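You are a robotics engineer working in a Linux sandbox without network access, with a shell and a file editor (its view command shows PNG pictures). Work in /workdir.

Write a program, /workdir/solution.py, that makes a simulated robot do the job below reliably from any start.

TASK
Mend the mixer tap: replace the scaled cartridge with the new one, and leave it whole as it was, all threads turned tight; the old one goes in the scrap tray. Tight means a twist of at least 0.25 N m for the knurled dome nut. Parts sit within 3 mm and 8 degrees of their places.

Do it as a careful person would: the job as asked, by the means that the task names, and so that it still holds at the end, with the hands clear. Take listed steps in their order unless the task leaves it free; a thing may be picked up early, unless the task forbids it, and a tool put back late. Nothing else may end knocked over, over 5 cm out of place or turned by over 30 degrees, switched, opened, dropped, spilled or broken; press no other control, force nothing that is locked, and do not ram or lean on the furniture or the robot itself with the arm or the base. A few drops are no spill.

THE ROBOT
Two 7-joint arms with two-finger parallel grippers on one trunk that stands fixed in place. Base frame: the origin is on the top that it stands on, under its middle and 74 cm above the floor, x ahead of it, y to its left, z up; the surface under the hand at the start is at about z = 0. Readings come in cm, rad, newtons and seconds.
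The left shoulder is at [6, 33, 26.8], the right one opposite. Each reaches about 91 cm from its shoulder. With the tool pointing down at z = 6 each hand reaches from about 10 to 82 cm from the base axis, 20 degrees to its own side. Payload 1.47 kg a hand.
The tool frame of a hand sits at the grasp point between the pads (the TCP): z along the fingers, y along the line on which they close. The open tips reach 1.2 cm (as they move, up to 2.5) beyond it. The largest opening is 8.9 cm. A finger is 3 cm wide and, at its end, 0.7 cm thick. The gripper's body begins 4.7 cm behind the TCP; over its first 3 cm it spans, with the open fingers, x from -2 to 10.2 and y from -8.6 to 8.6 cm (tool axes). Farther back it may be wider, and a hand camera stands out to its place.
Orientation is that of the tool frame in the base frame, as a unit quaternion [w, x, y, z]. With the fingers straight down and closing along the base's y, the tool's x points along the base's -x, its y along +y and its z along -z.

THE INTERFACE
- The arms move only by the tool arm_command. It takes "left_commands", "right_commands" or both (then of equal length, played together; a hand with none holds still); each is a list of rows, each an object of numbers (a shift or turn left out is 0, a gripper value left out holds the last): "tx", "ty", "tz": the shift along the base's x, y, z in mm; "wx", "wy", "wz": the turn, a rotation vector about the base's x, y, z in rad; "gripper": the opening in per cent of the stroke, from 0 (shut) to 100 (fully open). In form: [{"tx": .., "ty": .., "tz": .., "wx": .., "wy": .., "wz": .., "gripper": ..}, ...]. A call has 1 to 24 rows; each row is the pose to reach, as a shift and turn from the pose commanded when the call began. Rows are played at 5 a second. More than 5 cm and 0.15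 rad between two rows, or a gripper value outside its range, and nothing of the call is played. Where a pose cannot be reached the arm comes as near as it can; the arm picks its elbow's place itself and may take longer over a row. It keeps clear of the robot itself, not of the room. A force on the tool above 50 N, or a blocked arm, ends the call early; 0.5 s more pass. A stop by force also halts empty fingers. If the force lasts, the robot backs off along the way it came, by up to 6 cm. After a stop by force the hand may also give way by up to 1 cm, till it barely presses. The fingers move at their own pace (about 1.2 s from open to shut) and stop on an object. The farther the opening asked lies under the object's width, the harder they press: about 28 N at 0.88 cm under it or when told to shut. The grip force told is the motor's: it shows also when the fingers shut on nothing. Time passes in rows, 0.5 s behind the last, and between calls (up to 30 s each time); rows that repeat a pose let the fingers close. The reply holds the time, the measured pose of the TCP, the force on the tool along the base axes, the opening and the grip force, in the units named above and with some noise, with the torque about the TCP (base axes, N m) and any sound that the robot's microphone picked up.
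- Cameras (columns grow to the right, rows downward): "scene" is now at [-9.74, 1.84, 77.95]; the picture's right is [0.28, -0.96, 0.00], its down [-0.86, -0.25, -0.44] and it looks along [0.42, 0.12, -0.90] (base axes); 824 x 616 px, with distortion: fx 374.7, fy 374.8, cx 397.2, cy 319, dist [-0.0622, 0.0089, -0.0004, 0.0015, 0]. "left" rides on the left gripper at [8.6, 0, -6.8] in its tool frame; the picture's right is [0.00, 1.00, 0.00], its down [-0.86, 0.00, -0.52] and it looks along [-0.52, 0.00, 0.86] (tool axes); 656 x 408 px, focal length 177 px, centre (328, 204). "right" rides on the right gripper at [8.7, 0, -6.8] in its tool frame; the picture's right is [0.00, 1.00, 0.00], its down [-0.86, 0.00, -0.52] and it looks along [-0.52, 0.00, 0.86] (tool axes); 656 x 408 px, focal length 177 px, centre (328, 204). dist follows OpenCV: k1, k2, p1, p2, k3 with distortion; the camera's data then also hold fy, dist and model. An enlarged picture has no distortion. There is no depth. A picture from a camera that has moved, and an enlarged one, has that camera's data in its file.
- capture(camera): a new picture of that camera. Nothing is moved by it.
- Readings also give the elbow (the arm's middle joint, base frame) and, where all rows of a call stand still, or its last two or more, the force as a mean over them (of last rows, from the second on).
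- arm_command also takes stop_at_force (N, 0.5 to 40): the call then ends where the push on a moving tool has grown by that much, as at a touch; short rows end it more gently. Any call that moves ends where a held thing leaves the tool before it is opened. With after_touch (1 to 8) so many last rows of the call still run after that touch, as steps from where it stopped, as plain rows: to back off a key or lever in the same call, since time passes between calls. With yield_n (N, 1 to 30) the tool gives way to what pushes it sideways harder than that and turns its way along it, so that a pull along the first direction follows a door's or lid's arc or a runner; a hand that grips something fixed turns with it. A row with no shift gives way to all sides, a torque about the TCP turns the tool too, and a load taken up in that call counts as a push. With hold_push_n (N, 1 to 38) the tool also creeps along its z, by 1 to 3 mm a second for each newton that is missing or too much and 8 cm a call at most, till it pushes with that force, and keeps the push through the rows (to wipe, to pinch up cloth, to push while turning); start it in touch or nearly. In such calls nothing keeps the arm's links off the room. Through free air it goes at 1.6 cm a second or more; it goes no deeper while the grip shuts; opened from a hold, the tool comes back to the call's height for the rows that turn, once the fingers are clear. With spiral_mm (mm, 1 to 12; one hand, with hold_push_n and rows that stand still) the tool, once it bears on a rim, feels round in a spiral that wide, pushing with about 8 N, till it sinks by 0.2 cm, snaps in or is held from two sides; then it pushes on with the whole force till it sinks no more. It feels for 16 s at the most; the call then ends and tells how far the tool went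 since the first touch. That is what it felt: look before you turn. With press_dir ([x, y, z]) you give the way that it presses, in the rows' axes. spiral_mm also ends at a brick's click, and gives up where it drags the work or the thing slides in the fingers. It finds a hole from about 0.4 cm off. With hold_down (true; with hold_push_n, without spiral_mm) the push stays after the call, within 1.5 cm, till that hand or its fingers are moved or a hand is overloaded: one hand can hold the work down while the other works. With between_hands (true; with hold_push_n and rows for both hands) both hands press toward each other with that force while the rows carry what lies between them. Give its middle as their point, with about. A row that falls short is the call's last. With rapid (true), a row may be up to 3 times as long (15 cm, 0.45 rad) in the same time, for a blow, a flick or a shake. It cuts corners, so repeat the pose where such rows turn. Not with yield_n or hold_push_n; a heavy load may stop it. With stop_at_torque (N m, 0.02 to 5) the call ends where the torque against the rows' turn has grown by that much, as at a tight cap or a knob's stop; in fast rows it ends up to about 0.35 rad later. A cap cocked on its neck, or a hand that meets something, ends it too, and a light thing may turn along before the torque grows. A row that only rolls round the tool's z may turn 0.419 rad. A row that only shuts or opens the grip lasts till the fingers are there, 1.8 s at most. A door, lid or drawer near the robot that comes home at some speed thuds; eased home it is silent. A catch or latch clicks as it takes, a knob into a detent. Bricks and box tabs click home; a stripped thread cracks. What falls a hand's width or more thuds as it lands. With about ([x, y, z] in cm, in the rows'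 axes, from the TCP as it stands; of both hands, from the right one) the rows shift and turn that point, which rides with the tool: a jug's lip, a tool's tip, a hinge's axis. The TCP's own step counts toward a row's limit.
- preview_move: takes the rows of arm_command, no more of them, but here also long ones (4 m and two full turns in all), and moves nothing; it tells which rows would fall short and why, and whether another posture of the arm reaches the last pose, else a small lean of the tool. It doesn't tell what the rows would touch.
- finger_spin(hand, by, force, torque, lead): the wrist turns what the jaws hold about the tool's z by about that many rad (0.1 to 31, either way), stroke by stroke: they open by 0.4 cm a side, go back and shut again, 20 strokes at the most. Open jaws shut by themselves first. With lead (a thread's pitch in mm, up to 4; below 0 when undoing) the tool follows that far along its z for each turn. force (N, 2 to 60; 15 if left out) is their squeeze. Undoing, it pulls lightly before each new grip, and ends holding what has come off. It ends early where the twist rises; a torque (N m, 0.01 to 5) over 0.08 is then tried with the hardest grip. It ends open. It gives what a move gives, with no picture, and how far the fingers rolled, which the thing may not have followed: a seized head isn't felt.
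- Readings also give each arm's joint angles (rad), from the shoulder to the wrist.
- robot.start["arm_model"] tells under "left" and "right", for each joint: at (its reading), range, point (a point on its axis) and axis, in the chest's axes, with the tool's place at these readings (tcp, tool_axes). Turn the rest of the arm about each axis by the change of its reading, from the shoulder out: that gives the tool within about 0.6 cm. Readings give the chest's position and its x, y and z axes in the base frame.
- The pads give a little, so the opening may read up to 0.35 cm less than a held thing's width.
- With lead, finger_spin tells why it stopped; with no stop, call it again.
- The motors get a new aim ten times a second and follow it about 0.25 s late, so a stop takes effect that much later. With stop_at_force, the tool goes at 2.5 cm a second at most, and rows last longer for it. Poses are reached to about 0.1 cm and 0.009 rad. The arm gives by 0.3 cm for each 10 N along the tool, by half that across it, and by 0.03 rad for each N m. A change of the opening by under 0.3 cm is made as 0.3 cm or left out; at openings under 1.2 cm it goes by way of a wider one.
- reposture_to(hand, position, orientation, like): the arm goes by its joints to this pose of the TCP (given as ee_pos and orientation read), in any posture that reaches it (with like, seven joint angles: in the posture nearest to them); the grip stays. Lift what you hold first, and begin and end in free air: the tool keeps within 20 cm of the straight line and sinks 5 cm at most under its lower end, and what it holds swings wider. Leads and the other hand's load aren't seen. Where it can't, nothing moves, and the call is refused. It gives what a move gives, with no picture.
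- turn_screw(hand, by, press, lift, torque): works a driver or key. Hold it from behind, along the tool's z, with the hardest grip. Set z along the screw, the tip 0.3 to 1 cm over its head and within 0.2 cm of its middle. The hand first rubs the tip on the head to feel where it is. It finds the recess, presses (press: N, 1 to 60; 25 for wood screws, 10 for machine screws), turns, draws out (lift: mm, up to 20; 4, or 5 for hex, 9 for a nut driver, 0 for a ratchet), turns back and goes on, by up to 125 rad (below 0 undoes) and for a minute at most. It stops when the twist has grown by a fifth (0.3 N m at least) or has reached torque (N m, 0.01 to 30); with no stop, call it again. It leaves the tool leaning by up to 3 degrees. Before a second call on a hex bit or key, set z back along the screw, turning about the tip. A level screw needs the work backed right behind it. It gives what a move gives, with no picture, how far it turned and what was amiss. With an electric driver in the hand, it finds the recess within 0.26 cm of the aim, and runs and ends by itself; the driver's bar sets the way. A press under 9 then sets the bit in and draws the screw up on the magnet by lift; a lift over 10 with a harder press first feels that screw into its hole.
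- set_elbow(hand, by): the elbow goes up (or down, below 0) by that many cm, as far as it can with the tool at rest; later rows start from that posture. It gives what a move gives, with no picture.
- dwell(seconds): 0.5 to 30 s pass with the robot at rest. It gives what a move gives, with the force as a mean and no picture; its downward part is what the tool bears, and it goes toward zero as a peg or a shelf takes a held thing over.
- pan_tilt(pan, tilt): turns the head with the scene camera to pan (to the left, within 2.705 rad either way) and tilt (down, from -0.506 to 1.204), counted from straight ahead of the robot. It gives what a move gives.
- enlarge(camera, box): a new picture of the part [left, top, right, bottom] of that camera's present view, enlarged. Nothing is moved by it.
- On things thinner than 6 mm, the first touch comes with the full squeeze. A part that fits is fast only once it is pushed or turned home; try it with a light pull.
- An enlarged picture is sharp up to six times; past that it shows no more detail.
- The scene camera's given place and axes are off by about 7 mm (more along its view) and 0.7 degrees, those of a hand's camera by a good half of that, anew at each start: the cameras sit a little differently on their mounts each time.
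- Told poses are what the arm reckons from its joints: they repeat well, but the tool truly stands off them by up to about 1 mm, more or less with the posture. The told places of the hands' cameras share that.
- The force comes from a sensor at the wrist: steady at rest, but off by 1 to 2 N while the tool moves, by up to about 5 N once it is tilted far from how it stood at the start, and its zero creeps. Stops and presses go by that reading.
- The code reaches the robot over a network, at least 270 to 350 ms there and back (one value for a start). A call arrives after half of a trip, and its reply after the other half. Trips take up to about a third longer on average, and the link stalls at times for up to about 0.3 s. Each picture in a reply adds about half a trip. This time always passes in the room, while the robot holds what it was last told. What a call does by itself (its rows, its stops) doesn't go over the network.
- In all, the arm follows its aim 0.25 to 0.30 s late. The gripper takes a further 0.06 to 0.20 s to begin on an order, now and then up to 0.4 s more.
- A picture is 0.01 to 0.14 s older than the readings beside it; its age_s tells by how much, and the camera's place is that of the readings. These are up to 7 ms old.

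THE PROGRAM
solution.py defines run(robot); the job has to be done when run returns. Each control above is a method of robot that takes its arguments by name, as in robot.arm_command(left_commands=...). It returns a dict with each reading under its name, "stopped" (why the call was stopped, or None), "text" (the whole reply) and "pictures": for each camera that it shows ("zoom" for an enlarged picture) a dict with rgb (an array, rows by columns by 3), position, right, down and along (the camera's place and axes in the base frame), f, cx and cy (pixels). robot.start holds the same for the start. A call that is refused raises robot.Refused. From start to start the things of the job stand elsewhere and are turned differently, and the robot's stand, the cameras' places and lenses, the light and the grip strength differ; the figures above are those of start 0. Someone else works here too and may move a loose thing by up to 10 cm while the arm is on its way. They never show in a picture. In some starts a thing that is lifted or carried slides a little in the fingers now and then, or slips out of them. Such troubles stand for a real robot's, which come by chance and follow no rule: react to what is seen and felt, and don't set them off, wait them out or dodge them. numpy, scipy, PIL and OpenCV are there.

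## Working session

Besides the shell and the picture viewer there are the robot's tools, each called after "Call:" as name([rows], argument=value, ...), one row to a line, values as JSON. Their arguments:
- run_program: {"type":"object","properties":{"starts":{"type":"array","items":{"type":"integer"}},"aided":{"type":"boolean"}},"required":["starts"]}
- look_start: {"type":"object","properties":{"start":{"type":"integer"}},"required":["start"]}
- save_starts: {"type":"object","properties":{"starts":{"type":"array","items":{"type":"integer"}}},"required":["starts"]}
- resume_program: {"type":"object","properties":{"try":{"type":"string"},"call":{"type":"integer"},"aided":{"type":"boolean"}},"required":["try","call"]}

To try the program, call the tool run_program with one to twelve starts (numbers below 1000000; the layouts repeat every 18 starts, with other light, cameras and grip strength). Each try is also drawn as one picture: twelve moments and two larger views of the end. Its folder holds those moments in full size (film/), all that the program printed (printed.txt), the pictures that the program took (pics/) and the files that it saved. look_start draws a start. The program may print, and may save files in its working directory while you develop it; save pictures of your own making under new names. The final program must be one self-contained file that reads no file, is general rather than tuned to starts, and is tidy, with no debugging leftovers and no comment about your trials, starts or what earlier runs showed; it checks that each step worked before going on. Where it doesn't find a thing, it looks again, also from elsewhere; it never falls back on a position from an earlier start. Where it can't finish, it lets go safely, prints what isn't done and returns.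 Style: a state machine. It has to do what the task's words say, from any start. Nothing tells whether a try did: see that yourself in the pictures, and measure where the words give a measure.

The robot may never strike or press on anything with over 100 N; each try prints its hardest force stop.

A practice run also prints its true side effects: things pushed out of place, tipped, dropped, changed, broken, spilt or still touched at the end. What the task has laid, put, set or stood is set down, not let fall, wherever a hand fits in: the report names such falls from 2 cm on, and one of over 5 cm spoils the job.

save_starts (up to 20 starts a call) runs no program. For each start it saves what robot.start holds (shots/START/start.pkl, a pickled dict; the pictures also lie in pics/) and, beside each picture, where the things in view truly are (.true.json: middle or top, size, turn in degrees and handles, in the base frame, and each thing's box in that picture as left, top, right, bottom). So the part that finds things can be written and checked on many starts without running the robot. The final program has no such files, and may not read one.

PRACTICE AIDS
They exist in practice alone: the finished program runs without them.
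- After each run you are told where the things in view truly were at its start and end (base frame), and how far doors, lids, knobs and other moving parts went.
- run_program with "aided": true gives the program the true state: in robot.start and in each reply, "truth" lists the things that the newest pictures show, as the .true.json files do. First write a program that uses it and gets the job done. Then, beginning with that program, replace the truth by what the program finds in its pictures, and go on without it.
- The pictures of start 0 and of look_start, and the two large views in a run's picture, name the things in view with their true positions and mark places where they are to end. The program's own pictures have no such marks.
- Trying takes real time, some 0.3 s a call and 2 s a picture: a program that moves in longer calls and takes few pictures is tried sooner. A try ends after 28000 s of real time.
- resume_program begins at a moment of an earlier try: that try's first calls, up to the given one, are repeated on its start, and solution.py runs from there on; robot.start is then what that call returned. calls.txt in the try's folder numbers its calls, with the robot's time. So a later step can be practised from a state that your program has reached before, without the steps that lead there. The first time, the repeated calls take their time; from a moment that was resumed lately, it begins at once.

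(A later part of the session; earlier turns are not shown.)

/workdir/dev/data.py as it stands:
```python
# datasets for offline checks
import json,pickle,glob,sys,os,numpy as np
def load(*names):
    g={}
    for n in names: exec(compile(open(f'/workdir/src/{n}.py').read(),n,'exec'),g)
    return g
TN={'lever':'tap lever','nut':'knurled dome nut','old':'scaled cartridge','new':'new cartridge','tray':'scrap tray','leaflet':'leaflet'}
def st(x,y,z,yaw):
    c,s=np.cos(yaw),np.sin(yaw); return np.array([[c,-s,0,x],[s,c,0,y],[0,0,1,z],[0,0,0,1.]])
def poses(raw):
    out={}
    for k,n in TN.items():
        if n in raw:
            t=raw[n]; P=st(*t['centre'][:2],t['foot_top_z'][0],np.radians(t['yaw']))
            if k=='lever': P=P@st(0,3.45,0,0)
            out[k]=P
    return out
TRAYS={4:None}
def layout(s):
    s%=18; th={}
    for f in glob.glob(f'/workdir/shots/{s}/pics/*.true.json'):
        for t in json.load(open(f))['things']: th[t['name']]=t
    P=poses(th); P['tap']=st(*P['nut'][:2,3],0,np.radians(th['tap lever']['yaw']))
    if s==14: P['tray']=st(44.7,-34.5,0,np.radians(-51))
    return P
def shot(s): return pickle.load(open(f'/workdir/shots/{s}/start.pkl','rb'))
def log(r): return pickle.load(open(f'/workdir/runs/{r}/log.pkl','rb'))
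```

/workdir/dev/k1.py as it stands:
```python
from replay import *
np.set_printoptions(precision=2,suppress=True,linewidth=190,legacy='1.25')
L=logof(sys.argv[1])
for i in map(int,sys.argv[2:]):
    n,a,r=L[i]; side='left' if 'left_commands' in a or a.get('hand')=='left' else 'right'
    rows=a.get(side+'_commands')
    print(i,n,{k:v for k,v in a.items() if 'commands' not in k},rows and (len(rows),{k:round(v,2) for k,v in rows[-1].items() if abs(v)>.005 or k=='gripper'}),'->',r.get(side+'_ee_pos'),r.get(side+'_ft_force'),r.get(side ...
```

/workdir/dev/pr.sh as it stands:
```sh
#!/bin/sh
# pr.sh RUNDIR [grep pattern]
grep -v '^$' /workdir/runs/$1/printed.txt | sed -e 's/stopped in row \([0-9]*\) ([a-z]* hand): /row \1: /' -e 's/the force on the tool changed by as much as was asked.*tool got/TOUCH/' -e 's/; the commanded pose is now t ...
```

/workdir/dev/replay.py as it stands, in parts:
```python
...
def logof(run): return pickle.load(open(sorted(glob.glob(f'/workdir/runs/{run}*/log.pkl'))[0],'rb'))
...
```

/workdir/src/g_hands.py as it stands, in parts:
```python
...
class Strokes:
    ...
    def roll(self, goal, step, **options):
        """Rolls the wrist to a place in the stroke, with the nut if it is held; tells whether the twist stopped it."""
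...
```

```bash
cd /workdir; dev/pr.sh 026_start7 | grep -v stroke | tail -n +15 | head -80; cat dev/k5.py dev/fake.py
```

```text
[42 t68]   examine leaflet left merit 0.83 at [56.24 12.95  0.15] yaw -118 tilt 1 | err [ 0.06  0.3  -0.1 ] -0deg truetilt 0
[42 t68] == remove_lever cpu 15
[49 t81]  left took lever lean 0 roll 1.1 w 3.81 square True
[50 t84]     left stopped: None ['heard: pop'] p [33.87, 22.75, 17.51] F [-0.2, 0.6, -1.3] w 3.81
[53 t87] DROP lever [40.14 26.61 17.23]
[54 t89]     left stopped: None ['heard: thud'] p [40.09, 26.57, 19.92] F [0.1, 0.6, 0.3] w 6.32
Setback in taking the lever off: the lever slipped out of the fingers.
[57 t95] == take_stock cpu 15
[62 t95]   examine lever left merit 0.00 at [33.87 22.72 12.4 ] yaw -45 tilt 0 | err [-14.41  -3.4   13.2 ] 121deg truetilt 176 BAD
[63 t95]   examine lever left merit 0.98 at [44.89 27.12  2.71] yaw -166 tilt 176 | err [-0.26  0.    0.82] 0deg truetilt 176 BAD
[63 t95]   seek lever merit 0.98
[69 t111]   examine lever left merit 0.91 at [44.87 27.06  2.7 ] yaw -166 tilt 176 | err [-0.28 -0.06  0.82] 0deg truetilt 176 BAD
[69 t111] == remove_lever cpu 22
[69 t111] == remove_nut cpu 22
[75 t122]  left took nut lean 0 roll 0.1 w 5.27 square True
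[81 t129]     left stopped: row 4: TOUCH p [33.92, 22.65, 12.19] F [0.5, 0.6, 0.3] w 5.27
[89 t145]     left stopped: row 4: TOUCH p [33.85, 22.72, 12.36] F [0.4, 0.3, 0.1] w 5.27
[97 t161]     left stopped: row 5: TOUCH p [33.9, 22.67, 12.5] F [0.4, -0.1, 0.3] w 5.24
[105 t177]     left stopped: row 5: TOUCH p [33.86, 22.7, 12.56] F [-0.5, -3.0, 0.5] w 5.27
[113 t193]     left stopped: row 4: TOUCH p [33.91, 22.66, 12.68] F [0.2, 0.4, 0.4] w 5.27
[125 t217] DROP nut [38.95 29.93 17.24]
[126 t219]     left stopped: None ['heard: thud'] p [38.94, 29.92, 19.77] F [0.4, 0.4, 0.7] w 7.72
Setback in undoing the dome nut: the dome nut slipped out of the fingers.
[129 t225] == take_stock cpu 23
[134 t225]   examine nut left merit 0.93 at [39.45 30.    0.07] yaw -0 tilt 0 | err [-0.05  0.1   0.06] -0deg truetilt 0
[134 t225]   seek nut merit 0.93
[138 t234]   examine nut left merit 0.87 at [39.43 29.95  0.05] yaw -0 tilt 0 | err [-0.07  0.05  0.04] -0deg truetilt 0
[138 t234] == remove_nut cpu 25
[138 t234] == scrap_old cpu 25
[145 t247]  left took old lean 0 roll 1.1 w 0.99 square True
[152 t258]   examine tray left merit 0.79 at [23.88 -0.31  0.02] yaw 160 tilt 0 | err [0.18 0.19 0.01] 0deg truetilt 0
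[153 t258]   load old seen True at [23.6  -0.49  7.26] yaw -152 tilt 0 | err [-0.    0.01 -0.15] -0deg truetilt 0
[156 t264]     left stopped: row 7: TOUCH p [23.59, -0.35, 7.89] F [-0.2, 0.5, 1.2] w 0.99
[156 t264]   lowered old to [23.58 -0.43  0.4 ] left -0.03
[159 t266]   examine old left merit 0.75 at [23.63 -0.4   0.41] yaw -151 tilt 0 | err [0.02 0.09 0.  ] 1deg truetilt 0
[159 t266] == fit_cartridge cpu 27
[164 t272]   examine new left merit 0.71 at [18.   14.48  0.01] yaw 71 tilt 0 | err [0.   0.08 0.  ] -2deg truetilt 0
[168 t276]   examine new left merit 0.73 at [18.01 14.49 -0.  ] yaw 73 tilt 0 | err [ 0.01  0.08 -0.01] 0deg truetilt 0
[171 t282]  left took new lean 0 roll 0.7 w 0.99 square True
[174 t287] DROP new [27.16 17.35 13.67]
Setback in fitting the new cartridge: the new cartridge slipped out of the fingers.
[178 t294] == take_stock cpu 28
[183 t294]   examine new left merit 0.69 at [20.85 26.02  1.75] yaw 81 tilt 88 | err [-0.15  0.13  0.23] 0deg truetilt 90
[184 t294]   examine new scene merit 0.67 at [21.74 27.07  1.54] yaw 81 tilt 88 | err [0.74 1.19 0.02] 0deg truetilt 90 BAD
[185 t294]   examine new right merit 0.42 at [21.13 25.74  1.72] yaw 169 tilt 90 | err [ 0.15  0.   -0.08] 88deg truetilt 90
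[186 t294]   examine new right merit 0.05 at [22.61 24.84 -0.02] yaw -130 tilt 0 | err [-1.49 -0.66  0.18] -31deg truetilt 90 BAD
[186 t294]   seek new merit 0.69
[191 t308]   examine new left merit 0.74 at [20.79 26.06  1.48] yaw 81 tilt 86 | err [-0.22  0.17 -0.04] 0deg truetilt 90
[191 t308] == fit_cartridge cpu 33
[223 t355]   calibrated right 8 tap [33.89 22.63 -0.01] -45.1 [39.5, 29.9, 1.3] -166.0 [ 0.08  0.19 -0.25] [ 0.27 -0.11 -0.09]
[228 t362]   examine new right merit 0.49 at [20.78 26.    1.76] yaw 81 tilt 90 | err [-0.23  0.12  0.23] -0deg truetilt 90
[231 t369]  right took new lean 7 roll 1.7 w 3.47 square False
[234 t373]     right stopped: row 5: the held thing left the tool p [21.65, 25.77, 16.97] F [-0.3, -0.1, -0.3] w 0.0
Setback in fitting the new cartridge: the new cartridge slipped out of the fingers.
[241 t389] == take_stock cpu 38
[245 t389]   examine new right merit 0.47 at [13.86 27.64  1.7 ] yaw 175 tilt 88 | err [0.09 0.12 0.27] -1deg truetilt 90
[246 t389]   examine new left merit 0.58 at [13.68 27.72  1.58] yaw 176 tilt 87 | err [-0.15  0.21  0.15] 0deg truetilt 90
[247 t389]   examine new right merit 0.10 at [16.37 29.75  1.7 ] yaw -64 tilt 90 | err [-0.29 -1.88  0.16] -60deg truetilt 90 BAD
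[247 t389]   seek new merit 0.58
[252 t404]   examine new left merit 0.62 at [13.64 27.59  1.43] yaw -169 tilt 85 | err [-0.17  0.02 -0.03] 15deg truetilt 90
[252 t404] == fit_cartridge cpu 42
Setback in fitting the new cartridge: the new cartridge lies where no hand can take it.
[263 t422] == take_stock cpu 44
[263 t422] == fit_cartridge cpu 44
Setback in fitting the new cartridge: the new cartridge lies where no hand can take it.
[275 t440] == take_stock cpu 45
[275 t440] == fit_cartridge cpu 45
Setback in fitting the new cartridge: the new cartridge lies where no hand can take it.
[287 t458] == take_stock cpu 47
[287 t458] == fit_cartridge cpu 47
Setback in fitting the new cartridge: the new cartridge lies where no hand can take it.
[299 t476] == take_stock cpu 48
[299 t476] == fit_cartridge cpu 48
Setback in fitting the new cartridge: the new cartridge lies where no hand can take it.
[311 t494] == withdraw cpu 49
Not done: fitting the new cartridge; setting the dome nut on; tightening the dome nut; setting the lever on; pressing the lever home; the last look
[311 t494] END cpu 49
# k5.py RUN idx.. : draws the examined sighting at these log indexes
from vis import *
import replay
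L=replay.logof(sys.argv[1]); S=pickle.load(open(glob.glob(f'/workdir/runs/{sys.argv[1]}*/seen.pkl')[0],'rb'))
def state(i):
    kind,n,args,poses,held,corr,pics=max((s for s in S if s[1]<i and s[0]!='seek'),key=lambda s:s[1])
    l,room,eyes=world(replay.unpack(L[0][2])); l.now=[e[2] for e in L[:n] if 'left_ee_pos' in e[2]][-1]
    room.poses=dict(poses); eyes.corrections=dict(corr)
    for a in room.arms: a.held,h=held[a.side]; a.hold=h and Grip(*h)
    for c in CAMERAS: room.mat.add(View(replay.unpack(L[0][2])['pictures'][c]))
    l.call=lambda name,**k: replay.unpack(L[i-1][2])
    l.pictures={c:replay.unpack([e[2] for e in L[:i] if c in e[2]['pictures']][-1])['pictures'][c] for c in CAMERAS}
    return kind,args,room,eyes,list(replay.unpack(L[i-1][2])['pictures'].values())[0]
if __name__=='__main__':
    ims=[]
    for i in map(int,sys.argv[2:]):
        kind,args,room,eyes,pic=state(i)
        if kind=='examine':
            n,c,g=args; s=eyes.examine(n,c,g); v=View(pic,eyes.corrections[c]); print(i,n,c,s.merit,place_of(s.pose))
            ims.append(draw(v,[(n,s.pose)]+[(k,p) for k,p in room.poses.items() if k=='leaflet'],room.hider(n,'leaflet'),text=f'{i} {n} {c} {s.merit:.2f}'))
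        else:
            arm=eyes.arms[args[0]]; ok=eyes.measure_load(arm); v=View(pic,eyes.corrections[arm.side]); ims.append(draw(v,[(arm.held,arm.load_pose)],room.hider(arm.held),text=f'{i} load {ok}'))
    sheet(ims,min(3,len(ims)),w=620)
# kinematic stand-in for the robot: checks planning and job logic offline (vision = truth)
import sys,time,copy,traceback; sys.path.insert(0,'/workdir/dev')
import vis; from vis import *
G=Job.run.__globals__
class Fake:
    class Refused(Exception): pass
    def __init__(s,n,verbose=False):
        s.start=shot(n); s.now={k:v for k,v in s.start.items()}; l=StillLink(s.start); s.model={a:Arm(l,a) for a in('left','right')}
        s.cmd={a:m.pose for a,m in s.model.items()}; s.t=0; s.calls=Counter(); s.verbose=verbose
        lay=layout(n); s.true={k:lay[k] for k in('tap','tray','new','leaflet') if k in lay}
        if 'tray' not in s.true: s.true['tray']={4:standing(25,3,0,.3),9:standing(40,-45,0,.3),15:standing(20,0,0,.3)}[n%18]
        for k in('old','nut','lever'): s.true[k]=s.true['tap']@shift(z=SEAT_HEIGHT[k])
        s.true['whole']=s.true['tap']; s.mingap=99
    def reply(s,text='',stopped=None): return {**s.now,'t':s.t,'text':text,'stopped':stopped,'pictures':{}}
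    def poses(s,side,rows):
        out=[]
        for r in rows:
            P=turn(r['wx'],r['wy'],r['wz'])@s.cmd[side]; P[:3,3]=s.cmd[side][:3,3]+np.array([r['tx'],r['ty'],r['tz']])/10; out.append(P)
        return out
    def set(s,side,P):
        s.cmd[side]=P; s.now[side+'_ee_pos']=list(P[:3,3]); s.now[side+'_orientation']=list(np.roll(Rotation.from_matrix(P[:3,:3]).as_quat(),1))
        j=s.model[side].posture(P)
        if j is not None: s.now[side+'_joint angles']=list(j)
    def arm_command(s,left_commands=None,right_commands=None,**o):
        side='left' if left_commands else 'right'; rows=left_commands or right_commands; ps=s.poses(side,rows); s.t+=.2*len(rows)+.8
        for a,b in zip([s.cmd[side]]+ps,ps):
            d,an=apart(a,b)
            if d>5 or an>(.419 if abs(a[2,2]-b[2,2])<1e-3 and d<.1 else .15): raise s.Refused(f'row too long {d:.1f} {an:.2f}')
        s.set(side,ps[-1])
        if 'gripper' in rows[-1]: s.now[side+'_grip_width']=rows[-1]['gripper']*STROKE/100 or s.width
        return s.reply()
    def preview_move(s,left_commands=None,right_commands=None):
        side='left' if left_commands else 'right'; ps=s.poses(side,left_commands or right_commands); s.t+=.3
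        old=G['ROLL_LIMIT']; G['ROLL_LIMIT']=3.0; bad=[p for p in ps[::2]+ps[-1:] if apart(p,s.model[side].rest_tool)[0]>12 and s.model[side].posture(p) is None]; G['ROLL_LIMIT']=old
        if bad and s.verbose: print('      preview short',place_of(bad[0]))
        s.calls['short']+=bool(bad)
        return s.reply('fall short' if bad else 'ok')
    def reposture_to(s,hand,like,**k): s.t+=1; s.now[hand+'_joint angles']=like; return s.reply()
    def dwell(s,seconds): return s.reply()
    def pan_tilt(s,**k): return s.reply()
def install(job,fake,events):
    room,eyes,hands=job.room,job.eyes,job.hands; true=fake.true
    def sighting(name,guess):
        P=true[name]
        if guess is not None: P=min((P@turn(z=a) for a in ALIKE_TURNS.get(name,[0])),key=lambda e:apart(e,guess)[1])
        return Sighting(.9,P)
    eyes.wide=lambda c:View(fake.start['pictures'][c]); eyes.close_up=lambda *a:None
    eyes.examine=lambda n,c,g:sighting(n,g) if apart(true[n],g)[0]<4 else Sighting(0,g); eyes.seek=lambda n,g,d:sighting(n,g)
    eyes.shows_mat=lambda *a:True; eyes.measure_load=lambda a:True
    eyes.calibrate=lambda side,sh,shots:(eyes.calibrated.add(side),fake.calls.update(shots=len(shots)),true['tap'])[2]
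    close_on=hands.close_on
    def close(arm,name,grip):
        fake.width=grip.width; close_on(arm,name,grip); fake.width=0
        if fake.verbose: print(f'   {fake.t:.0f} {arm.side} takes {name} at',place_of(true[name]),'tilt',round(np.degrees(tilt_of(true[name]))),'lean',round(np.degrees(lean_of(arm.pose))),'roll',round(arm.roll(arm.pose),1),'w',grip.width)
    hands.close_on=close
    def feel(arm,goal,force,step=.3):
        down=arm.held and goal[2,3]<arm.aim[2,3]-.5
        arm.line(shift(z=1.0)@goal if down else goal,step); return bool(down) or force==3
    hands.feel=feel; hands.press=lambda arm,enough:job.link.sounds.append('heard: snap')
    def und(s): fake.calls[f'range{s.way} {s.last-s.first:.1f}']=round(s.arm.roll(s.axis),1); s.roll(s.last,.4); fake.width=5.25; s.grip_anew(); fake.width=0; return .5
    G['Strokes'].undo=G['Strokes'].tighten=und
    release=hands.release
    def rel(arm):
        n=arm.held; P=arm.load_pose
        if not room.over_tap(P):
            t=np.degrees(tilt_of(P)); m=carry(P,SHAPES[n].middle); z=room.ground([m],n)[0,2]
            if t<35: Q=turn(z=yaw_of(P))
            elif n=='lever': Q=min(TOPPLED[n],key=lambda r:apart(r,P)[1])
            else: Q=level_stance(n,P)
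            P=shift(*m[:2],z)@SHAPES[n].grounded(Q@shift(*-np.zeros(3)))
        true[n]=P; release(arm); fake.calls['puts']+=1
        if fake.verbose: print(f'   {fake.t:.0f} puts {n} at',place_of(P),'tilt',round(np.degrees(tilt_of(arm.aim@inverse(np.eye(4))))),round(np.degrees(tilt_of(P))))
    hands.release=rel
    for state,f in events.items():
        def wrap(state=state,f=f,old=getattr(job,state),done=[]):
            if not done: done.append(1); f(job,fake)
            return old()
        setattr(job,state,wrap)
def play(n,events={},verbose=False):
    fake=Fake(n,verbose); fake.width=0; job=Job(fake); install(job,fake,events); t0=time.time(); out=[]
    G['print']=lambda *a:(out.append(' '.join(map(str,a))),verbose and print(*a))
    try: job.run()
    except Exception: out.append(traceback.format_exc()[-900:])
    print(n,job.arm.side,'idle',place_of(job.room.other(job.arm).pose),job.room.other(job.arm).reading('joint angles')[:3],f'sim {fake.t:.0f}s cpu {time.time()-t0:.0f}s',dict(fake.calls),out[:3],out[3:][-1:],flush=True)
    return job,fake
if __name__=='__main__':
    for n in map(int,sys.argv[1:]): play(n,verbose=len(sys.argv)<4)
```

```bash
cd /workdir; dev/pr.sh 026_start9 | grep -v stroke | tail -n +15 | head -70; echo ----------; dev/pr.sh 026_start18 | grep -v stroke | tail -n +15 | grep -v TOUCH | head -60
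```

```text
[39 t60] == remove_lever cpu 14
[46 t75]  right took lever lean 0 roll -1.1 w 3.8 square True
[47 t77]     right stopped: None ['heard: pop'] p [33.91, -22.68, 17.44] F [0.0, -0.2, -1.5] w 3.8
[54 t85]   load lever seen True at [ 20.85 -10.39   7.6 ] yaw 113 tilt 0 | err [-0.11 -0.16  0.09] -0deg truetilt 0
[57 t90]     right stopped: row 6: TOUCH p [20.88, -10.31, 2.69] F [-0.3, -0.4, 0.8] w 3.8
[57 t90]   lowered lever to [ 20.87 -10.34   0.  ] left 0.01
[60 t93]   examine lever right merit 0.93 at [ 20.92 -10.31   0.03] yaw 113 tilt 0 | err [-0.06 -0.15  0.03] 0deg truetilt 0
[60 t93] == remove_nut cpu 15
[67 t106]  right took nut lean 0 roll -0.1 w 5.28 square True
[73 t113]     right stopped: row 4: TOUCH p [33.97, -22.68, 12.19] F [-1.8, -1.6, 1.6] w 5.28
[81 t129]     right stopped: row 5: TOUCH p [33.85, -22.67, 12.39] F [-1.4, -1.1, 1.3] w 5.28
[89 t145]     right stopped: row 4: TOUCH p [33.88, -22.68, 12.4] F [-0.4, 0.6, -0.1] w 5.24
[97 t160]     right stopped: row 4: TOUCH p [33.87, -22.69, 12.61] F [-0.1, 0.5, -0.5] w 5.28
[105 t176]     right stopped: row 4: TOUCH p [33.88, -22.69, 12.66] F [-0.5, 0.8, 0.1] w 5.28
[117 t199] DROP nut [ 33.93 -22.8   17.2 ]
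Setback in undoing the dome nut: the dome nut slipped out of the fingers.
[121 t207] == take_stock cpu 15
[126 t207]   examine nut right merit 0.80 at [ 33.91 -22.71  10.2 ] yaw 45 tilt 0 | err [-0.09 -0.11 -0.  ] -0deg truetilt 0
[126 t207]   seek nut merit 0.80
[132 t220]   examine nut right merit 0.90 at [ 33.92 -22.72  10.21] yaw 45 tilt 0 | err [-0.08 -0.12  0.01] 0deg truetilt 0
[132 t220] == remove_nut cpu 18
[136 t224]   examine nut right merit 0.87 at [ 33.92 -22.71  10.24] yaw 45 tilt 0 | err [-0.08 -0.11  0.04] 0deg truetilt 0
[139 t230]  right took nut lean 0 roll -0.1 w 5.28 square True
[145 t238]     right stopped: row 5: TOUCH p [33.92, -22.7, 12.88] F [-0.8, -0.4, 0.8] w 5.2
[162 t269]   load nut seen True at [ 60.01 -25.02   7.46] yaw 38 tilt 0 | err [ 0.02 -0.12  0.05] 0deg truetilt 0
[165 t274]     right stopped: row 6: TOUCH p [60.02, -24.95, 2.7] F [0.1, 0.1, 0.5] w 5.28
[165 t274]   lowered nut to [ 60. -25.   0.] left 0.11
[168 t277]   examine nut right merit 0.92 at [ 60.   -24.94   0.06] yaw 45 tilt 0 | err [-0.   -0.15  0.06] -0deg truetilt 0
[168 t277] == scrap_old cpu 19
[175 t290]  right took old lean 0 roll -1.1 w 1.0 square True
[183 t303]   examine tray right merit 0.83 at [ 47.29 -52.02   0.02] yaw 124 tilt 0 | err [-0.11  0.08 -0.01] 0deg truetilt 0
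[184 t303]   load old seen True at [ 47.49 -52.19   7.86] yaw 65 tilt 0 | err [-0.1  -0.09  0.05] 0deg truetilt 0
[187 t309]     right stopped: row 7: TOUCH p [47.48, -52.14, 7.4] F [-0.3, 0.0, 0.7] w 1.0
[187 t309]   lowered old to [ 47.49 -52.19   0.41] left 0.03
[190 t312]   examine old right merit 0.78 at [ 47.5  -52.16   0.41] yaw 66 tilt 0 | err [-0.11 -0.07  0.  ] 1deg truetilt 0
[190 t312] == fit_cartridge cpu 20
[196 t321]   examine new right merit 0.75 at [ 46.48 -27.28   0.01] yaw 169 tilt 0 | err [-0.02 -0.08  0.01] -0deg truetilt 0
[199 t327]  right took new lean 0 roll 1.2 w 1.0 square True
[202 t330] DROP new [ 46.41 -27.27  10.93]
[203 t332]     right stopped: None ['heard: thud'] p [46.48, -27.28, 17.86] F [-0.3, -0.2, 0.0] w 3.52
Setback in fitting the new cartridge: the new cartridge slipped out of the fingers.
[206 t338] == take_stock cpu 21
[211 t338]   examine new right merit 0.86 at [ 46.58 -27.29   0.01] yaw 169 tilt 0 | err [-0.02 -0.08  0.01] -1deg truetilt 0
[211 t338]   seek new merit 0.86
[215 t348]   examine new right merit 0.70 at [ 46.66 -27.35   0.03] yaw 170 tilt 0 | err [ 0.05 -0.14  0.02] 0deg truetilt 0
[215 t348] == fit_cartridge cpu 25
[219 t355]   examine new right merit 0.74 at [ 46.58 -27.27   0.01] yaw 171 tilt 0 | err [-0.01 -0.07  0.01] 1deg truetilt 0
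[222 t361]  right took new lean 0 roll 1.3 w 1.0 square True
[229 t371]   load new seen True at [ 33.86 -22.7   12.23] yaw 45 tilt 0 | err [-0.04 -0.1   0.03] 0deg truetilt 0
[232 t376]     right stopped: row 8: TOUCH p [33.97, -22.7, 16.6] F [0.1, 0.2, 0.6] w 1.0
[232 t376]   lowered new to [ 33.92 -22.72   7.7 ] left 1.98
[248 t400]   pressed to [ 33.94 -22.71  14.62]
[251 t403]   examine new right merit 0.69 at [ 33.93 -22.72   7.64] yaw 46 tilt 0 | err [-0.07 -0.12 -0.06] 1deg truetilt 0
[251 t403] == fit_nut cpu 26
[256 t411]   examine nut right merit 0.95 at [ 60.02 -24.95   0.07] yaw 45 tilt 0 | err [ 0.02 -0.15  0.07] -0deg truetilt 0
[259 t417]  right took nut lean 0 roll 0.1 w 5.28 square True
[265 t425]   load nut seen True at [ 33.85 -22.73  15.69] yaw 45 tilt 0 | err [-0.04 -0.14 -0.02] -0deg truetilt 0
[268 t432]     right stopped: row 17: TOUCH p [33.92, -22.72, 12.84] F [-0.7, -0.3, 1.1] w 5.28
[268 t432]   lowered nut to [ 33.92 -22.72   9.6 ] left 0.67
[271 t435]   examine nut right merit 0.76 at [ 33.92 -22.71  10.27] yaw 45 tilt 0 | err [-0.08 -0.11  0.07] 0deg truetilt 0
[271 t435] == tighten_nut cpu 27
[277 t444]  right took nut lean 0 roll -0.1 w 5.28 square True
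[317 t573]     right stopped: row 20: the torque grew by the amount asked p [33.91, -22.71, 12.27] F [-0.1, 0.2, 0.2] w 5.28
[324 t580]   examine nut right merit 0.85 at [ 33.92 -22.72   9.69] yaw 30 tilt 0 | err [-0.08 -0.12  0.09] 0deg truetilt 0
The dome nut withstands 0.43 N m.
[324 t580] == fit_lever cpu 27
[329 t587]   examine lever right merit 0.14 at [ 28.77 -10.79   0.72] yaw -102 tilt 22 | err [-6.42 -0.79  0.79] 149deg truetilt 7 BAD
[333 t587]   examine lever right merit 0.83 at [ 27.95 -10.85   0.02] yaw 109 tilt 0 | err [-0.13 -0.13  0.02] 0deg truetilt 0
[333 t587]   seek lever merit 0.83
[338 t602]   examine lever right merit 0.74 at [ 28.02 -10.88  -0.05] yaw 110 tilt 1 | err [-0.09 -0.13 -0.07] 1deg truetilt 0
----------
[50 t82]     right stopped: None ['heard: pop'] p [17.95, 25.18, 15.14] F [-1.8, 2.1, -0.3] w 3.77
[50 t82]  right took lever lean 0 roll -2.4 w 3.77 square True
[57 t92]   load lever seen True at [29.02  1.77  7.51] yaw 116 tilt 2 | err [-0.    0.02 -0.05] -1deg truetilt 0
[60 t98]   lowered lever to [28.89  1.61  0.  ] left -0.02
[63 t100]   examine lever right merit 0.93 at [28.87  1.66 -0.02] yaw 115 tilt 0 | err [-0.04  0.1  -0.02] -0deg truetilt 0
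[63 t100] == remove_nut cpu 14
[69 t113]  right took nut lean 0 roll -1.9 w 5.29 square True
[245 t395] DROP nut [18.23 25.19 15.7 ]
Setback in undoing the dome nut: the dome nut slipped out of the fingers.
[249 t403] == take_stock cpu 15
[254 t403]   examine nut right merit 0.73 at [18.07 25.11 10.21] yaw -0 tilt 0 | err [0.07 0.11 0.01] -0deg truetilt 0
[254 t403]   seek nut merit 0.73
[259 t412]   examine nut right merit 0.81 at [18.06 25.11 10.22] yaw -0 tilt 0 | err [0.06 0.11 0.02] 0deg truetilt 0
[259 t412] == remove_nut cpu 18
[263 t417]   examine nut right merit 0.72 at [18.05 25.09 10.19] yaw -0 tilt 0 | err [ 0.05  0.09 -0.01] 0deg truetilt 0
[266 t423]  right took nut lean 0 roll -1.9 w 5.25 square True
[280 t441]   load nut seen True at [30.05 13.01  7.5 ] yaw 122 tilt 0 | err [ 0.04  0.11 -0.01] -0deg truetilt 0
[283 t447]   lowered nut to [30. 13.  0.] left -0.02
[286 t450]   examine nut right merit 0.98 at [30.01 13.05  0.06] yaw 120 tilt 0 | err [0.01 0.16 0.04] 0deg truetilt 0
[286 t450] == scrap_old cpu 19
[292 t465]  right took old lean 15 roll -1.3 w 1.0 square False
[296 t472] DROP old [19.98 16.69 13.61]
Setback in putting the scaled cartridge in the tray: the scaled cartridge slipped out of the fingers.
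[300 t479] == take_stock cpu 22
[305 t479]   examine old right merit 0.60 at [20.78 22.21  3.17] yaw 99 tilt 95 | err [-0.13 -0.12  0.18] 1deg truetilt 90
[306 t479]   examine old scene merit 0.56 at [20.8  21.42  2.65] yaw 97 tilt 88 | err [-0.07 -0.93 -0.07] -1deg truetilt 90 BAD
[307 t479]   examine old left merit 0.53 at [20.53 22.79  2.74] yaw 96 tilt 90 | err [-0.32  0.39 -0.  ] -2deg truetilt 90 BAD
[308 t479]   examine old right merit 0.22 at [  0.43 -33.18   1.72] yaw -77 tilt 90 | err [-26.57 -56.37  -1.01] 5deg truetilt 90 BAD
[308 t479]   seek old merit 0.60
[312 t491]   examine old right merit 0.62 at [20.81 22.41  2.73] yaw 97 tilt 86 | err [-0.07  0.07  0.  ] -1deg truetilt 90
[312 t491] == scrap_old cpu 27
[313 t491]    preview: right hand would fall short: row 6 (row 6: the arm is stretched; short by 1.7 cm and 0.0 rad; another posture of the arm reaches the last pose)
[314 t491]    preview: right hand would fall short: row 6 (row 6: the arm is stretched; short by 1.7 cm and 0.0 rad; another posture of the arm reaches the last pose)
[315 t491]    preview: right hand would fall short: row 5 (row 5: the arm is stretched; short by 1.7 cm and 0.0 rad; another posture of the arm reaches the last pose)
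[316 t491]    preview: right hand would fall short: row 5 (row 5: the arm is stretched; short by 1.7 cm and 0.0 rad; another posture of the arm reaches the last pose)
[317 t491]    preview: right hand would fall short: row 6 (row 6: the arm is stretched; short by 1.7 cm and 0.0 rad; another posture of the arm reaches the last pose)
Setback in putting the scaled cartridge in the tray: a move was stopped: out of reach.
[319 t502] == take_stock cpu 33
[319 t502] == scrap_old cpu 33
[320 t502]    preview: right hand would fall short: row 1 (row 1: the arm is stretched; short by 1.6 cm and 0.0 rad; another posture of the arm reaches the last pose)
[321 t502]    preview: right hand would fall short: row 1 (row 1: the arm is stretched; short by 1.6 cm and 0.0 rad; another posture of the arm reaches the last pose)
[322 t502]    preview: right hand would fall short: row 1 (row 1: the arm is stretched; short by 1.6 cm and 0.0 rad; another posture of the arm reaches the last pose)
[323 t502]    preview: right hand would fall short: row 1 (row 1: the arm is stretched; short by 1.6 cm and 0.0 rad; another posture of the arm reaches the last pose)
[324 t502]    preview: right hand would fall short: row 1 (row 1: the arm is stretched; short by 1.6 cm and 0.0 rad; another posture of the arm reaches the last pose)
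[325 t502]    preview: right hand would fall short: row 1 (row 1: the arm is stretched; short by 1.6 cm and 0.0 rad; another posture of the arm reaches the last pose)
[326 t502]    preview: right hand would fall short: row 1 (row 1: the arm is stretched; short by 1.6 cm and 0.0 rad; another posture of the arm reaches the last pose)
[327 t502]    preview: right hand would fall short: row 1 (row 1: the arm is stretched; short by 1.6 cm and 0.0 rad; another posture of the arm reaches the last pose)
[328 t502]    preview: right hand would fall short: row 1 (row 1: the arm is stretched; short by 1.6 cm and 0.0 rad; another posture of the arm reaches the last pose)
[329 t502]    preview: right hand would fall short: row 1 (row 1: the arm is stretched; short by 1.6 cm and 0.0 rad; another posture of the arm reaches the last pose)
[330 t502]    preview: right hand would fall short: row 1 (row 1: the arm is stretched; short by 1.6 cm and 0.0 rad; another posture of the arm reaches the last pose)
[331 t502]    preview: right hand would fall short: row 1 (row 1: the arm is stretched; short by 1.6 cm and 0.0 rad; another posture of the arm reaches the last pose)
Setback in putting the scaled cartridge in the tray: the tap cannot be seen from enough sides.
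[344 t532] == take_stock cpu 44
[344 t532] == scrap_old cpu 44
[345 t532]    preview: right hand would fall short: row 1 (row 1: the arm is stretched; short by 1.6 cm and 0.0 rad; another posture of the arm reaches the last pose)
[346 t532]    preview: right hand would fall short: row 1 (row 1: the arm is stretched; short by 1.6 cm and 0.0 rad; another posture of the arm reaches the last pose)
[347 t532]    preview: right hand would fall short: row 1 (row 1: the arm is stretched; short by 1.6 cm and 0.0 rad; another posture of the arm reaches the last pose)
[348 t532]    preview: right hand would fall short: row 1 (row 1: the arm is stretched; short by 1.6 cm and 0.0 rad; another posture of the arm reaches the last pose)
[349 t532]    preview: right hand would fall short: row 1 (row 1: the arm is stretched; short by 1.6 cm and 0.0 rad; another posture of the arm reaches the last pose)
[350 t532]    preview: right hand would fall short: row 1 (row 1: the arm is stretched; short by 1.6 cm and 0.0 rad; another posture of the arm reaches the last pose)
```

```bash
cd /workdir; for r in 026_start5 026_start12; do echo "--- $r"; dev/pr.sh $r 'DROP|Setb|took|lowered|Giving|seek|plan|calibr|mended|END'; done; cat dev/vis.py | head -60; ls runs/026_start9 | head
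```

```text
--- 026_start5
[1 t0] plan {('remove_lever', 'lever'): 12.216874007092285, ('fit_lever', 'lever'): 20.83605664495938, ('fit_nut', 'nut'): 23.084702810718852}
[2 t0]   seek leaflet merit 0.92
[3 t0]   seek whole merit 0.77
[4 t0]   seek tray merit 0.88
[5 t0]   seek new merit 0.77
[36 t55]   calibrated right 8 tap [ 23.05 -15.06  -0.  ] 0.2 [23.0, -15.0, 10.9] 0.0 [ 0.16 -0.06 -0.01] [-0.45 -0.62 -0.42]
[48 t79]  right took lever lean 0 roll 0.8 w 3.81 square True
[52 t85] DROP lever [25.67 -4.97 17.1 ]
Setback in taking the lever off: the lever slipped out of the fingers.
[61 t93]   seek lever merit 0.85
[73 t124]  right took nut lean 0 roll -0.0 w 5.29 square True
[131 t234]   lowered nut to [22.  7.  0.] left 0.08
[140 t252]  right took old lean 22 roll 0.5 w 1.0 square False
[152 t272]   lowered old to [ 17.46 -47.66   0.42] left -0.07
[163 t291]  right took new lean 0 roll 1.4 w 1.0 square True
[172 t304]   lowered new to [ 23.05 -15.06   7.7 ] left 1.98
[200 t348]  right took nut lean 0 roll -0.1 w 5.29 square True
[203 t352] DROP nut [23.99 -0.78 17.17]
Setback in setting the dome nut on: the dome nut slipped out of the fingers.
[212 t361]   seek nut merit 0.95
[225 t387]  right took nut lean 0 roll 1.3 w 5.24 square True
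[234 t403]   lowered nut to [ 23.05 -15.06   9.6 ] left 0.66
[244 t417]  right took nut lean 0 roll -0.0 w 5.24 square True
[300 t576]  right took lever lean 0 roll 0.6 w 3.76 square True
[303 t581] DROP lever [31.56  0.12 17.21]
Setback in setting the lever on: the lever slipped out of the fingers.
[312 t589]   seek lever merit 0.85
[325 t617]  right took lever lean 0 roll 0.0 w 3.81 square True
[335 t632]   lowered lever to [ 23.05 -15.06  12.4 ] left 0.11
The tap is mended.
[371 t691] END cpu 45
--- 026_start12
[1 t0] plan {('fit_cartridge', 'new'): 14.516753614015716, ('fit_nut', 'nut'): 16.578854419269334, ('fit_lever', 'lever'): 21.36759962871164}
[2 t0]   seek leaflet merit 0.78
[3 t0]   seek whole merit 0.70
[4 t0]   seek tray merit 0.84
[5 t0]   seek new merit 0.79
[35 t54]   calibrated right 8 tap [23.07 -5.02  0.  ] -0.0 [23.0, -5.0, 10.9] 0.0 [-0.48 -0.39 -0.14] [-0.2  -0.4   0.15]
[47 t79]  right took lever lean 0 roll 0.5 w 3.8 square True
[58 t95]   lowered lever to [25.24 16.17  0.  ] left -0.01
[67 t110]  right took nut lean 0 roll 0.0 w 5.28 square True
[125 t224]   lowered nut to [ 38. -33.   0.] left 0.02
[136 t254]  right took old lean 22 roll 0.4 w 1.0 square False
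[151 t276]   lowered old to [ 20.89 -38.57   0.37] left -0.00
[166 t297]  right took new lean 0 roll -1.2 w 1.0 square True
[169 t301] DROP new [ 27.78 -18.27  13.63]
Setback in fitting the new cartridge: the new cartridge slipped out of the fingers.
[178 t308]   seek new merit 0.72
[191 t334]  right took new lean 0 roll -0.9 w 1.0 square True
[200 t348]   lowered new to [23.07 -5.02  7.7 ] left 2.51
[229 t394]  right took nut lean 1 roll -0.0 w 5.28 square True
[232 t398] DROP nut [ 38.08 -33.04  17.15]
Setback in setting the dome nut on: the dome nut slipped out of the fingers.
[241 t406]   seek nut merit 0.95
[252 t426]  right took nut lean 0 roll -0.0 w 5.28 square True
[261 t443]   lowered nut to [23.07 -5.02  9.6 ] left 0.67
[271 t457]  right took nut lean 0 roll -0.2 w 5.25 square True
[327 t612]  right took lever lean 0 roll 0.0 w 3.8 square True
[330 t616] DROP lever [25.33 10.73 17.13]
Setback in setting the lever on: the lever slipped out of the fingers.
[339 t624]   seek lever merit 0.80
[352 t657]  right took lever lean 0 roll 0.8 w 3.8 square True
[362 t674]   lowered lever to [23.07 -5.02 12.4 ] left 0.69
The tap is mended.
[397 t731] END cpu 49
import sys,time; sys.path.insert(0,'/workdir/dev')
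from data import *
globals().update(load(*[os.path.basename(f)[:-3] for f in sorted(glob.glob('/workdir/src/*.py'))]))
np.set_printoptions(precision=2,suppress=True,linewidth=190,legacy='1.25')
class StillLink:
    def __init__(s,start): s.now=start; s.pictures=dict(start['pictures']); s.sounds=[]
def world(start):
    l=StillLink(start); arms=[Arm(l,s) for s in ('right','left')]; room=Room(arms); return l,room,Eyes(l,room)
def draw(view,items,hidden=lambda v,p:np.zeros(len(p),bool),k=1.0,text=''):
    im=cv2.resize(np.ascontiguousarray(view.rgb[...,::-1]),None,fx=k,fy=k,interpolation=cv2.INTER_CUBIC)
    for n,P in items:
        sh=SHAPES[n] if isinstance(n,str) else n
        p,t=sh.edges(carry(inverse(P),view.eye)); p=carry(P,p); t=t@P[:3,:3].T
        if not len(p): continue
        ok=~hidden(view,p)
        for u in view.project(p[ok]): cv2.circle(im,tuple(np.round(((u+.5)*k-.5)*16).astype(int).clip(-30000,30000)),int(16*1.2),(0,255,255),-1,cv2.LINE_AA,4)
    cv2.putText(im,text,(3,16),cv2.FONT_HERSHEY_SIMPLEX,0.6,(255,0,255),2)
    return im
def sheet(ims,cols,out='/workdir/dev/m.png',w=None):
    w=w or ims[0].shape[1]; ims=[cv2.resize(i,(w,int(w*i.shape[0]/i.shape[1])),interpolation=cv2.INTER_AREA) for i in ims]
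    h=max(i.shape[0] for i in ims); ims=[np.pad(i,((0,h-i.shape[0]),(0,0),(0,0))) for i in ims]
    while len(ims)%cols: ims.append(np.zeros_like(ims[0]))
    cv2.imwrite(out,np.vstack([np.hstack(ims[k:k+cols]) for k in range(0,len(ims),cols)]))
def err(n,P,T):
    d=min((inverse(T)@P@turn(z=a) for a in ALIKE_TURNS.get(n,[0,np.pi] if n=='tray' else [0])),key=lambda d:np.linalg.norm(rotvec_of(d)))
    return f"{carry(P,SHAPES[n].middle)-carry(T,SHAPES[n].middle)}{np.degrees(rotvec_of(d)).round(0)}"
calls.txt
film
film.png
log.pkl
pics
printed.txt
seen.pkl
solution.py
```

```bash
cd /workdir; dev/pr.sh 026_start9 | grep -v stroke | sed -n '85,125p'; cd dev; python k1.py 026_start18 311 312 318 319 | cut -c1-700
```

```text
[343 t609]   examine lever right merit 0.92 at [ 28.01 -10.85   0.03] yaw 109 tilt 0 | err [-0.08 -0.12  0.03] 0deg truetilt 0
[346 t616]  right took lever lean 0 roll -0.5 w 3.8 square True
[349 t619] DROP lever [ 28.87 -12.07  17.16]
[350 t621]     right stopped: None ['heard: thud'] p [28.89, -12.02, 19.91] F [-0.1, 0.0, 0.3] w 6.32
Setback in setting the lever on: the lever slipped out of the fingers.
[353 t627] == take_stock cpu 36
[358 t627]   examine lever scene merit 0.96 at [ 17.15 -14.83   2.7 ] yaw 80 tilt 176 | err [-0.4   0.44  0.81] 1deg truetilt 176 BAD
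[358 t627]   seek lever merit 0.96
[362 t640]   examine lever right merit 0.90 at [ 17.54 -15.61   2.69] yaw 79 tilt 175 | err [-0.   -0.31  0.81] 0deg truetilt 176 BAD
[362 t640] == fit_lever cpu 43
[366 t647]   examine lever right merit 0.91 at [ 17.55 -15.69   2.73] yaw 80 tilt 176 | err [ 0.01 -0.45  0.8 ] 1deg truetilt 176 BAD
[368 t652]     right stopped: row 5: TOUCH p [17.83, -14.61, 3.27] F [0.0, -0.5, 2.3] w 5.6
Setback in setting the lever on: the fingers missed the lever.
[370 t654] == take_stock cpu 44
[375 t654]   examine lever right merit 0.91 at [ 17.54 -15.75   2.7 ] yaw 80 tilt 176 | err [ 0.   -0.47  0.78] 1deg truetilt 176 BAD
[375 t654]   seek lever merit 0.91
[379 t669]   examine lever right merit 0.93 at [ 17.55 -15.66   2.7 ] yaw 79 tilt 175 | err [ 0.01 -0.32  0.81] -0deg truetilt 176 BAD
[379 t669] == fit_lever cpu 51
[384 t677]   examine lever right merit 0.91 at [ 17.54 -15.7    2.71] yaw 80 tilt 176 | err [ 0.   -0.46  0.78] 1deg truetilt 176 BAD
[386 t682]     right stopped: row 5: TOUCH p [17.79, -14.61, 3.24] F [-0.1, -0.2, 2.5] w 5.6
Setback in setting the lever on: the fingers missed the lever.
[388 t684] == take_stock cpu 52
[393 t684]   examine lever right merit 0.91 at [ 17.51 -15.81   2.71] yaw 79 tilt 176 | err [-0.02 -0.52  0.79] 0deg truetilt 176 BAD
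[393 t684]   seek lever merit 0.91
[397 t698]   examine lever right merit 0.94 at [ 17.51 -15.69   2.7 ] yaw 79 tilt 175 | err [-0.04 -0.36  0.82] -0deg truetilt 176 BAD
[397 t698] == fit_lever cpu 60
[403 t708]   examine lever right merit 0.91 at [ 17.5  -15.76   2.71] yaw 80 tilt 176 | err [-0.04 -0.5   0.79] 1deg truetilt 176 BAD
[405 t712]     right stopped: row 5: TOUCH p [17.76, -14.63, 3.24] F [-0.5, -0.4, 1.6] w 5.6
Setback in setting the lever on: the fingers missed the lever.
[407 t715] == take_stock cpu 61
[412 t715]   examine lever right merit 0.91 at [ 17.51 -15.79   2.71] yaw 80 tilt 176 | err [-0.02 -0.43  0.79] 1deg truetilt 176 BAD
[412 t715]   seek lever merit 0.91
[416 t729]   examine lever right merit 0.92 at [ 17.52 -15.73   2.7 ] yaw 79 tilt 175 | err [-0.02 -0.3   0.82] -0deg truetilt 176 BAD
[416 t729] == fit_lever cpu 68
[421 t737]   examine lever right merit 0.91 at [ 17.5  -15.77   2.72] yaw 80 tilt 176 | err [-0.04 -0.41  0.8 ] 1deg truetilt 176 BAD
[423 t742]     right stopped: row 5: TOUCH p [17.78, -14.69, 3.25] F [-0.5, -0.2, 2.2] w 5.6
Setback in setting the lever on: the fingers missed the lever.
[425 t744] == take_stock cpu 69
[430 t744]   examine lever right merit 0.91 at [ 17.5  -15.81   2.72] yaw 80 tilt 176 | err [-0.03 -0.45  0.8 ] 1deg truetilt 176 BAD
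[430 t744]   seek lever merit 0.91
[434 t758]   examine lever right merit 0.95 at [ 17.51 -15.74   2.7 ] yaw 79 tilt 175 | err [-0.03 -0.33  0.82] 0deg truetilt 176 BAD
311 enlarge {'camera': 'right', 'box': [269.34971135617656, 161.77043501175763, 378.6830446895099, 229.77043501175763]} None -> None None None None
312 preview_move {} (24, {'tx': -7.79, 'ty': -454.46, 'tz': 160.0, 'wz': 0.05, 'gripper': 100.0}) -> None None None None
318 arm_command {} (20, {'tx': 135.04, 'ty': -334.99, 'tz': 160.0, 'wz': -0.24, 'gripper': 100.0}) -> [29.21, 25.32, 36.27] [-0.1, 0.3, 0.3] [-0.04, -0.02, -0.02] 8.88
319 preview_move {} (21, {'tx': -7.23, 'ty': -453.2, 'tz': 17.3, 'wz': 0.05, 'gripper': 100.0}) -> None None None None
```

```bash
cd /workdir/dev; cat k1.py; cat > q1.py <<'E'
from vis import *
import replay
L=replay.logof('026_start9')
for i in (365,366,367,368):
    n,a,r=L[i-1]
    if 'right_ee_pos' in r:
        R=Rotation.from_quat(np.roll(r['right_orientation'],-1)).as_matrix()
        print(i,n,r['right_ee_pos'],'z',R[:,2],'y',R[:,1],r['right_grip_width'],r['right_ft_force'],r['right_moment'])
    if n=='arm_command': print(a['right_commands'][-1], r['text'][:400])
print([t for t in L[365][2]['truth'] if 'lever' in t['name']])
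E
python q1.py; python k5.py 026_start9 366 384
```

```text
from replay import *
np.set_printoptions(precision=2,suppress=True,linewidth=190,legacy='1.25')
L=logof(sys.argv[1])
for i in map(int,sys.argv[2:]):
    n,a,r=L[i]; side='left' if 'left_commands' in a or a.get('hand')=='left' else 'right'
    rows=a.get(side+'_commands')
    print(i,n,{k:v for k,v in a.items() if 'commands' not in k},rows and (len(rows),{k:round(v,2) for k,v in rows[-1].items() if abs(v)>.005 or k=='gripper'}),'->',r.get(side+'_ee_pos'),r.get(side+'_ft_force'),r.get(side+'_moment'),r.get(side+'_grip_width'))
365 arm_command [18.46, -12.56, 6.81] z [-0.16 -0.48 -0.86] y [ 0.98 -0.18 -0.08] 5.56 [-0.5, -0.4, 1.4] [0.11, -0.1, -0.02]
{'tx': -3.552713678800501e-14, 'ty': -3.552713678800501e-14, 'tz': -151.8239644251423, 'wx': -4.912645967594873e-17, 'wy': 3.024580302909484e-18, 'wz': -4.62075319173676e-18, 'gripper': 62.92134831460674} t: 647.3
left_ee_pos: [40.79, 23.65, 38.0]
left_orientation: [0.001, 0.992, -0.13, 0.0]
left_ft_force: [0.0, -0.6, 0.8]
left_moment: [0.08, -0.01, -0.01]
left_grip_width: 8.88
left_grasp_force: 0.0
left_joint angles: [0.194, -0.382, 0.052, 1.983, 0.021, 1.539, -0.019]
left_elbow: [-0.01, 33.89, 55.91]
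right_ee_pos: [18.46, -12.56, 6.81]
right_orientation: [0.135, 0.736, 0.624, -0.225]
right_ft_for
367 arm_command [18.41, -12.65, 6.9] z [-0.15 -0.48 -0.86] y [ 0.98 -0.18 -0.07] 5.6 [-0.5, -0.4, 1.0] [0.09, -0.1, -0.01]
{'tx': -0.6656750235583786, 'ty': -0.5750674442335146, 'tz': 0.32279743898458335, 'wx': -0.0026831573904863982, 'wy': -0.007371299667885502, 'wz': 0.015054407903231128} t: 649.3
left_ee_pos: [40.79, 23.65, 37.99]
left_orientation: [0.001, 0.992, -0.13, 0.0]
left_ft_force: [-0.2, -0.8, 0.9]
left_moment: [0.1, -0.04, -0.02]
left_grip_width: 8.88
left_grasp_force: 0.0
left_joint angles: [0.194, -0.382, 0.052, 1.983, 0.021, 1.539, -0.019]
left_elbow: [-0.01, 33.89, 55.91]
right_ee_pos: [18.41, -12.65, 6.9]
right_orientation: [0.139, 0.734, 0.627, -0.222]
right_ft_for
368 arm_command [17.83, -14.61, 3.27] z [-0.15 -0.48 -0.86] y [ 0.98 -0.18 -0.08] 5.6 [0.0, -0.5, 2.3] [0.14, -0.06, -0.04]
{'tx': -6.647910041815095, 'ty': -21.73146269344567, 'tz': -38.8400414685581, 'wx': 3.7994043290794244e-18, 'wy': -2.58558734510892e-17, 'wz': 1.080224884143496e-17} t: 652.2
left_ee_pos: [40.79, 23.65, 37.99]
left_orientation: [0.001, 0.992, -0.13, 0.0]
left_ft_force: [-0.2, -1.1, 0.9]
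left_moment: [0.15, -0.04, -0.01]
left_grip_width: 8.88
left_grasp_force: 0.0
left_joint angles: [0.194, -0.382, 0.052, 1.983, 0.021, 1.539, -0.019]
left_elbow: [-0.01, 33.89, 55.91]
right_ee_pos: [17.83, -14.61, 3.27]
right_orientation: [0.138, 0.734, 0.627, -0.222]
right_ft_f
[{'name': 'tap lever', 'centre': [14.0, -14.9, 1.3], 'size': [3.8, 10.7, 3.4], 'yaw': 79.0, 'tilt': 176, 'foot_top_z': [-0.8, 3.4]}]
366 lever right 0.9143582 [ 17.55 -15.69   2.73]
384 lever right 0.9125163 [ 17.54 -15.7    2.71]
```

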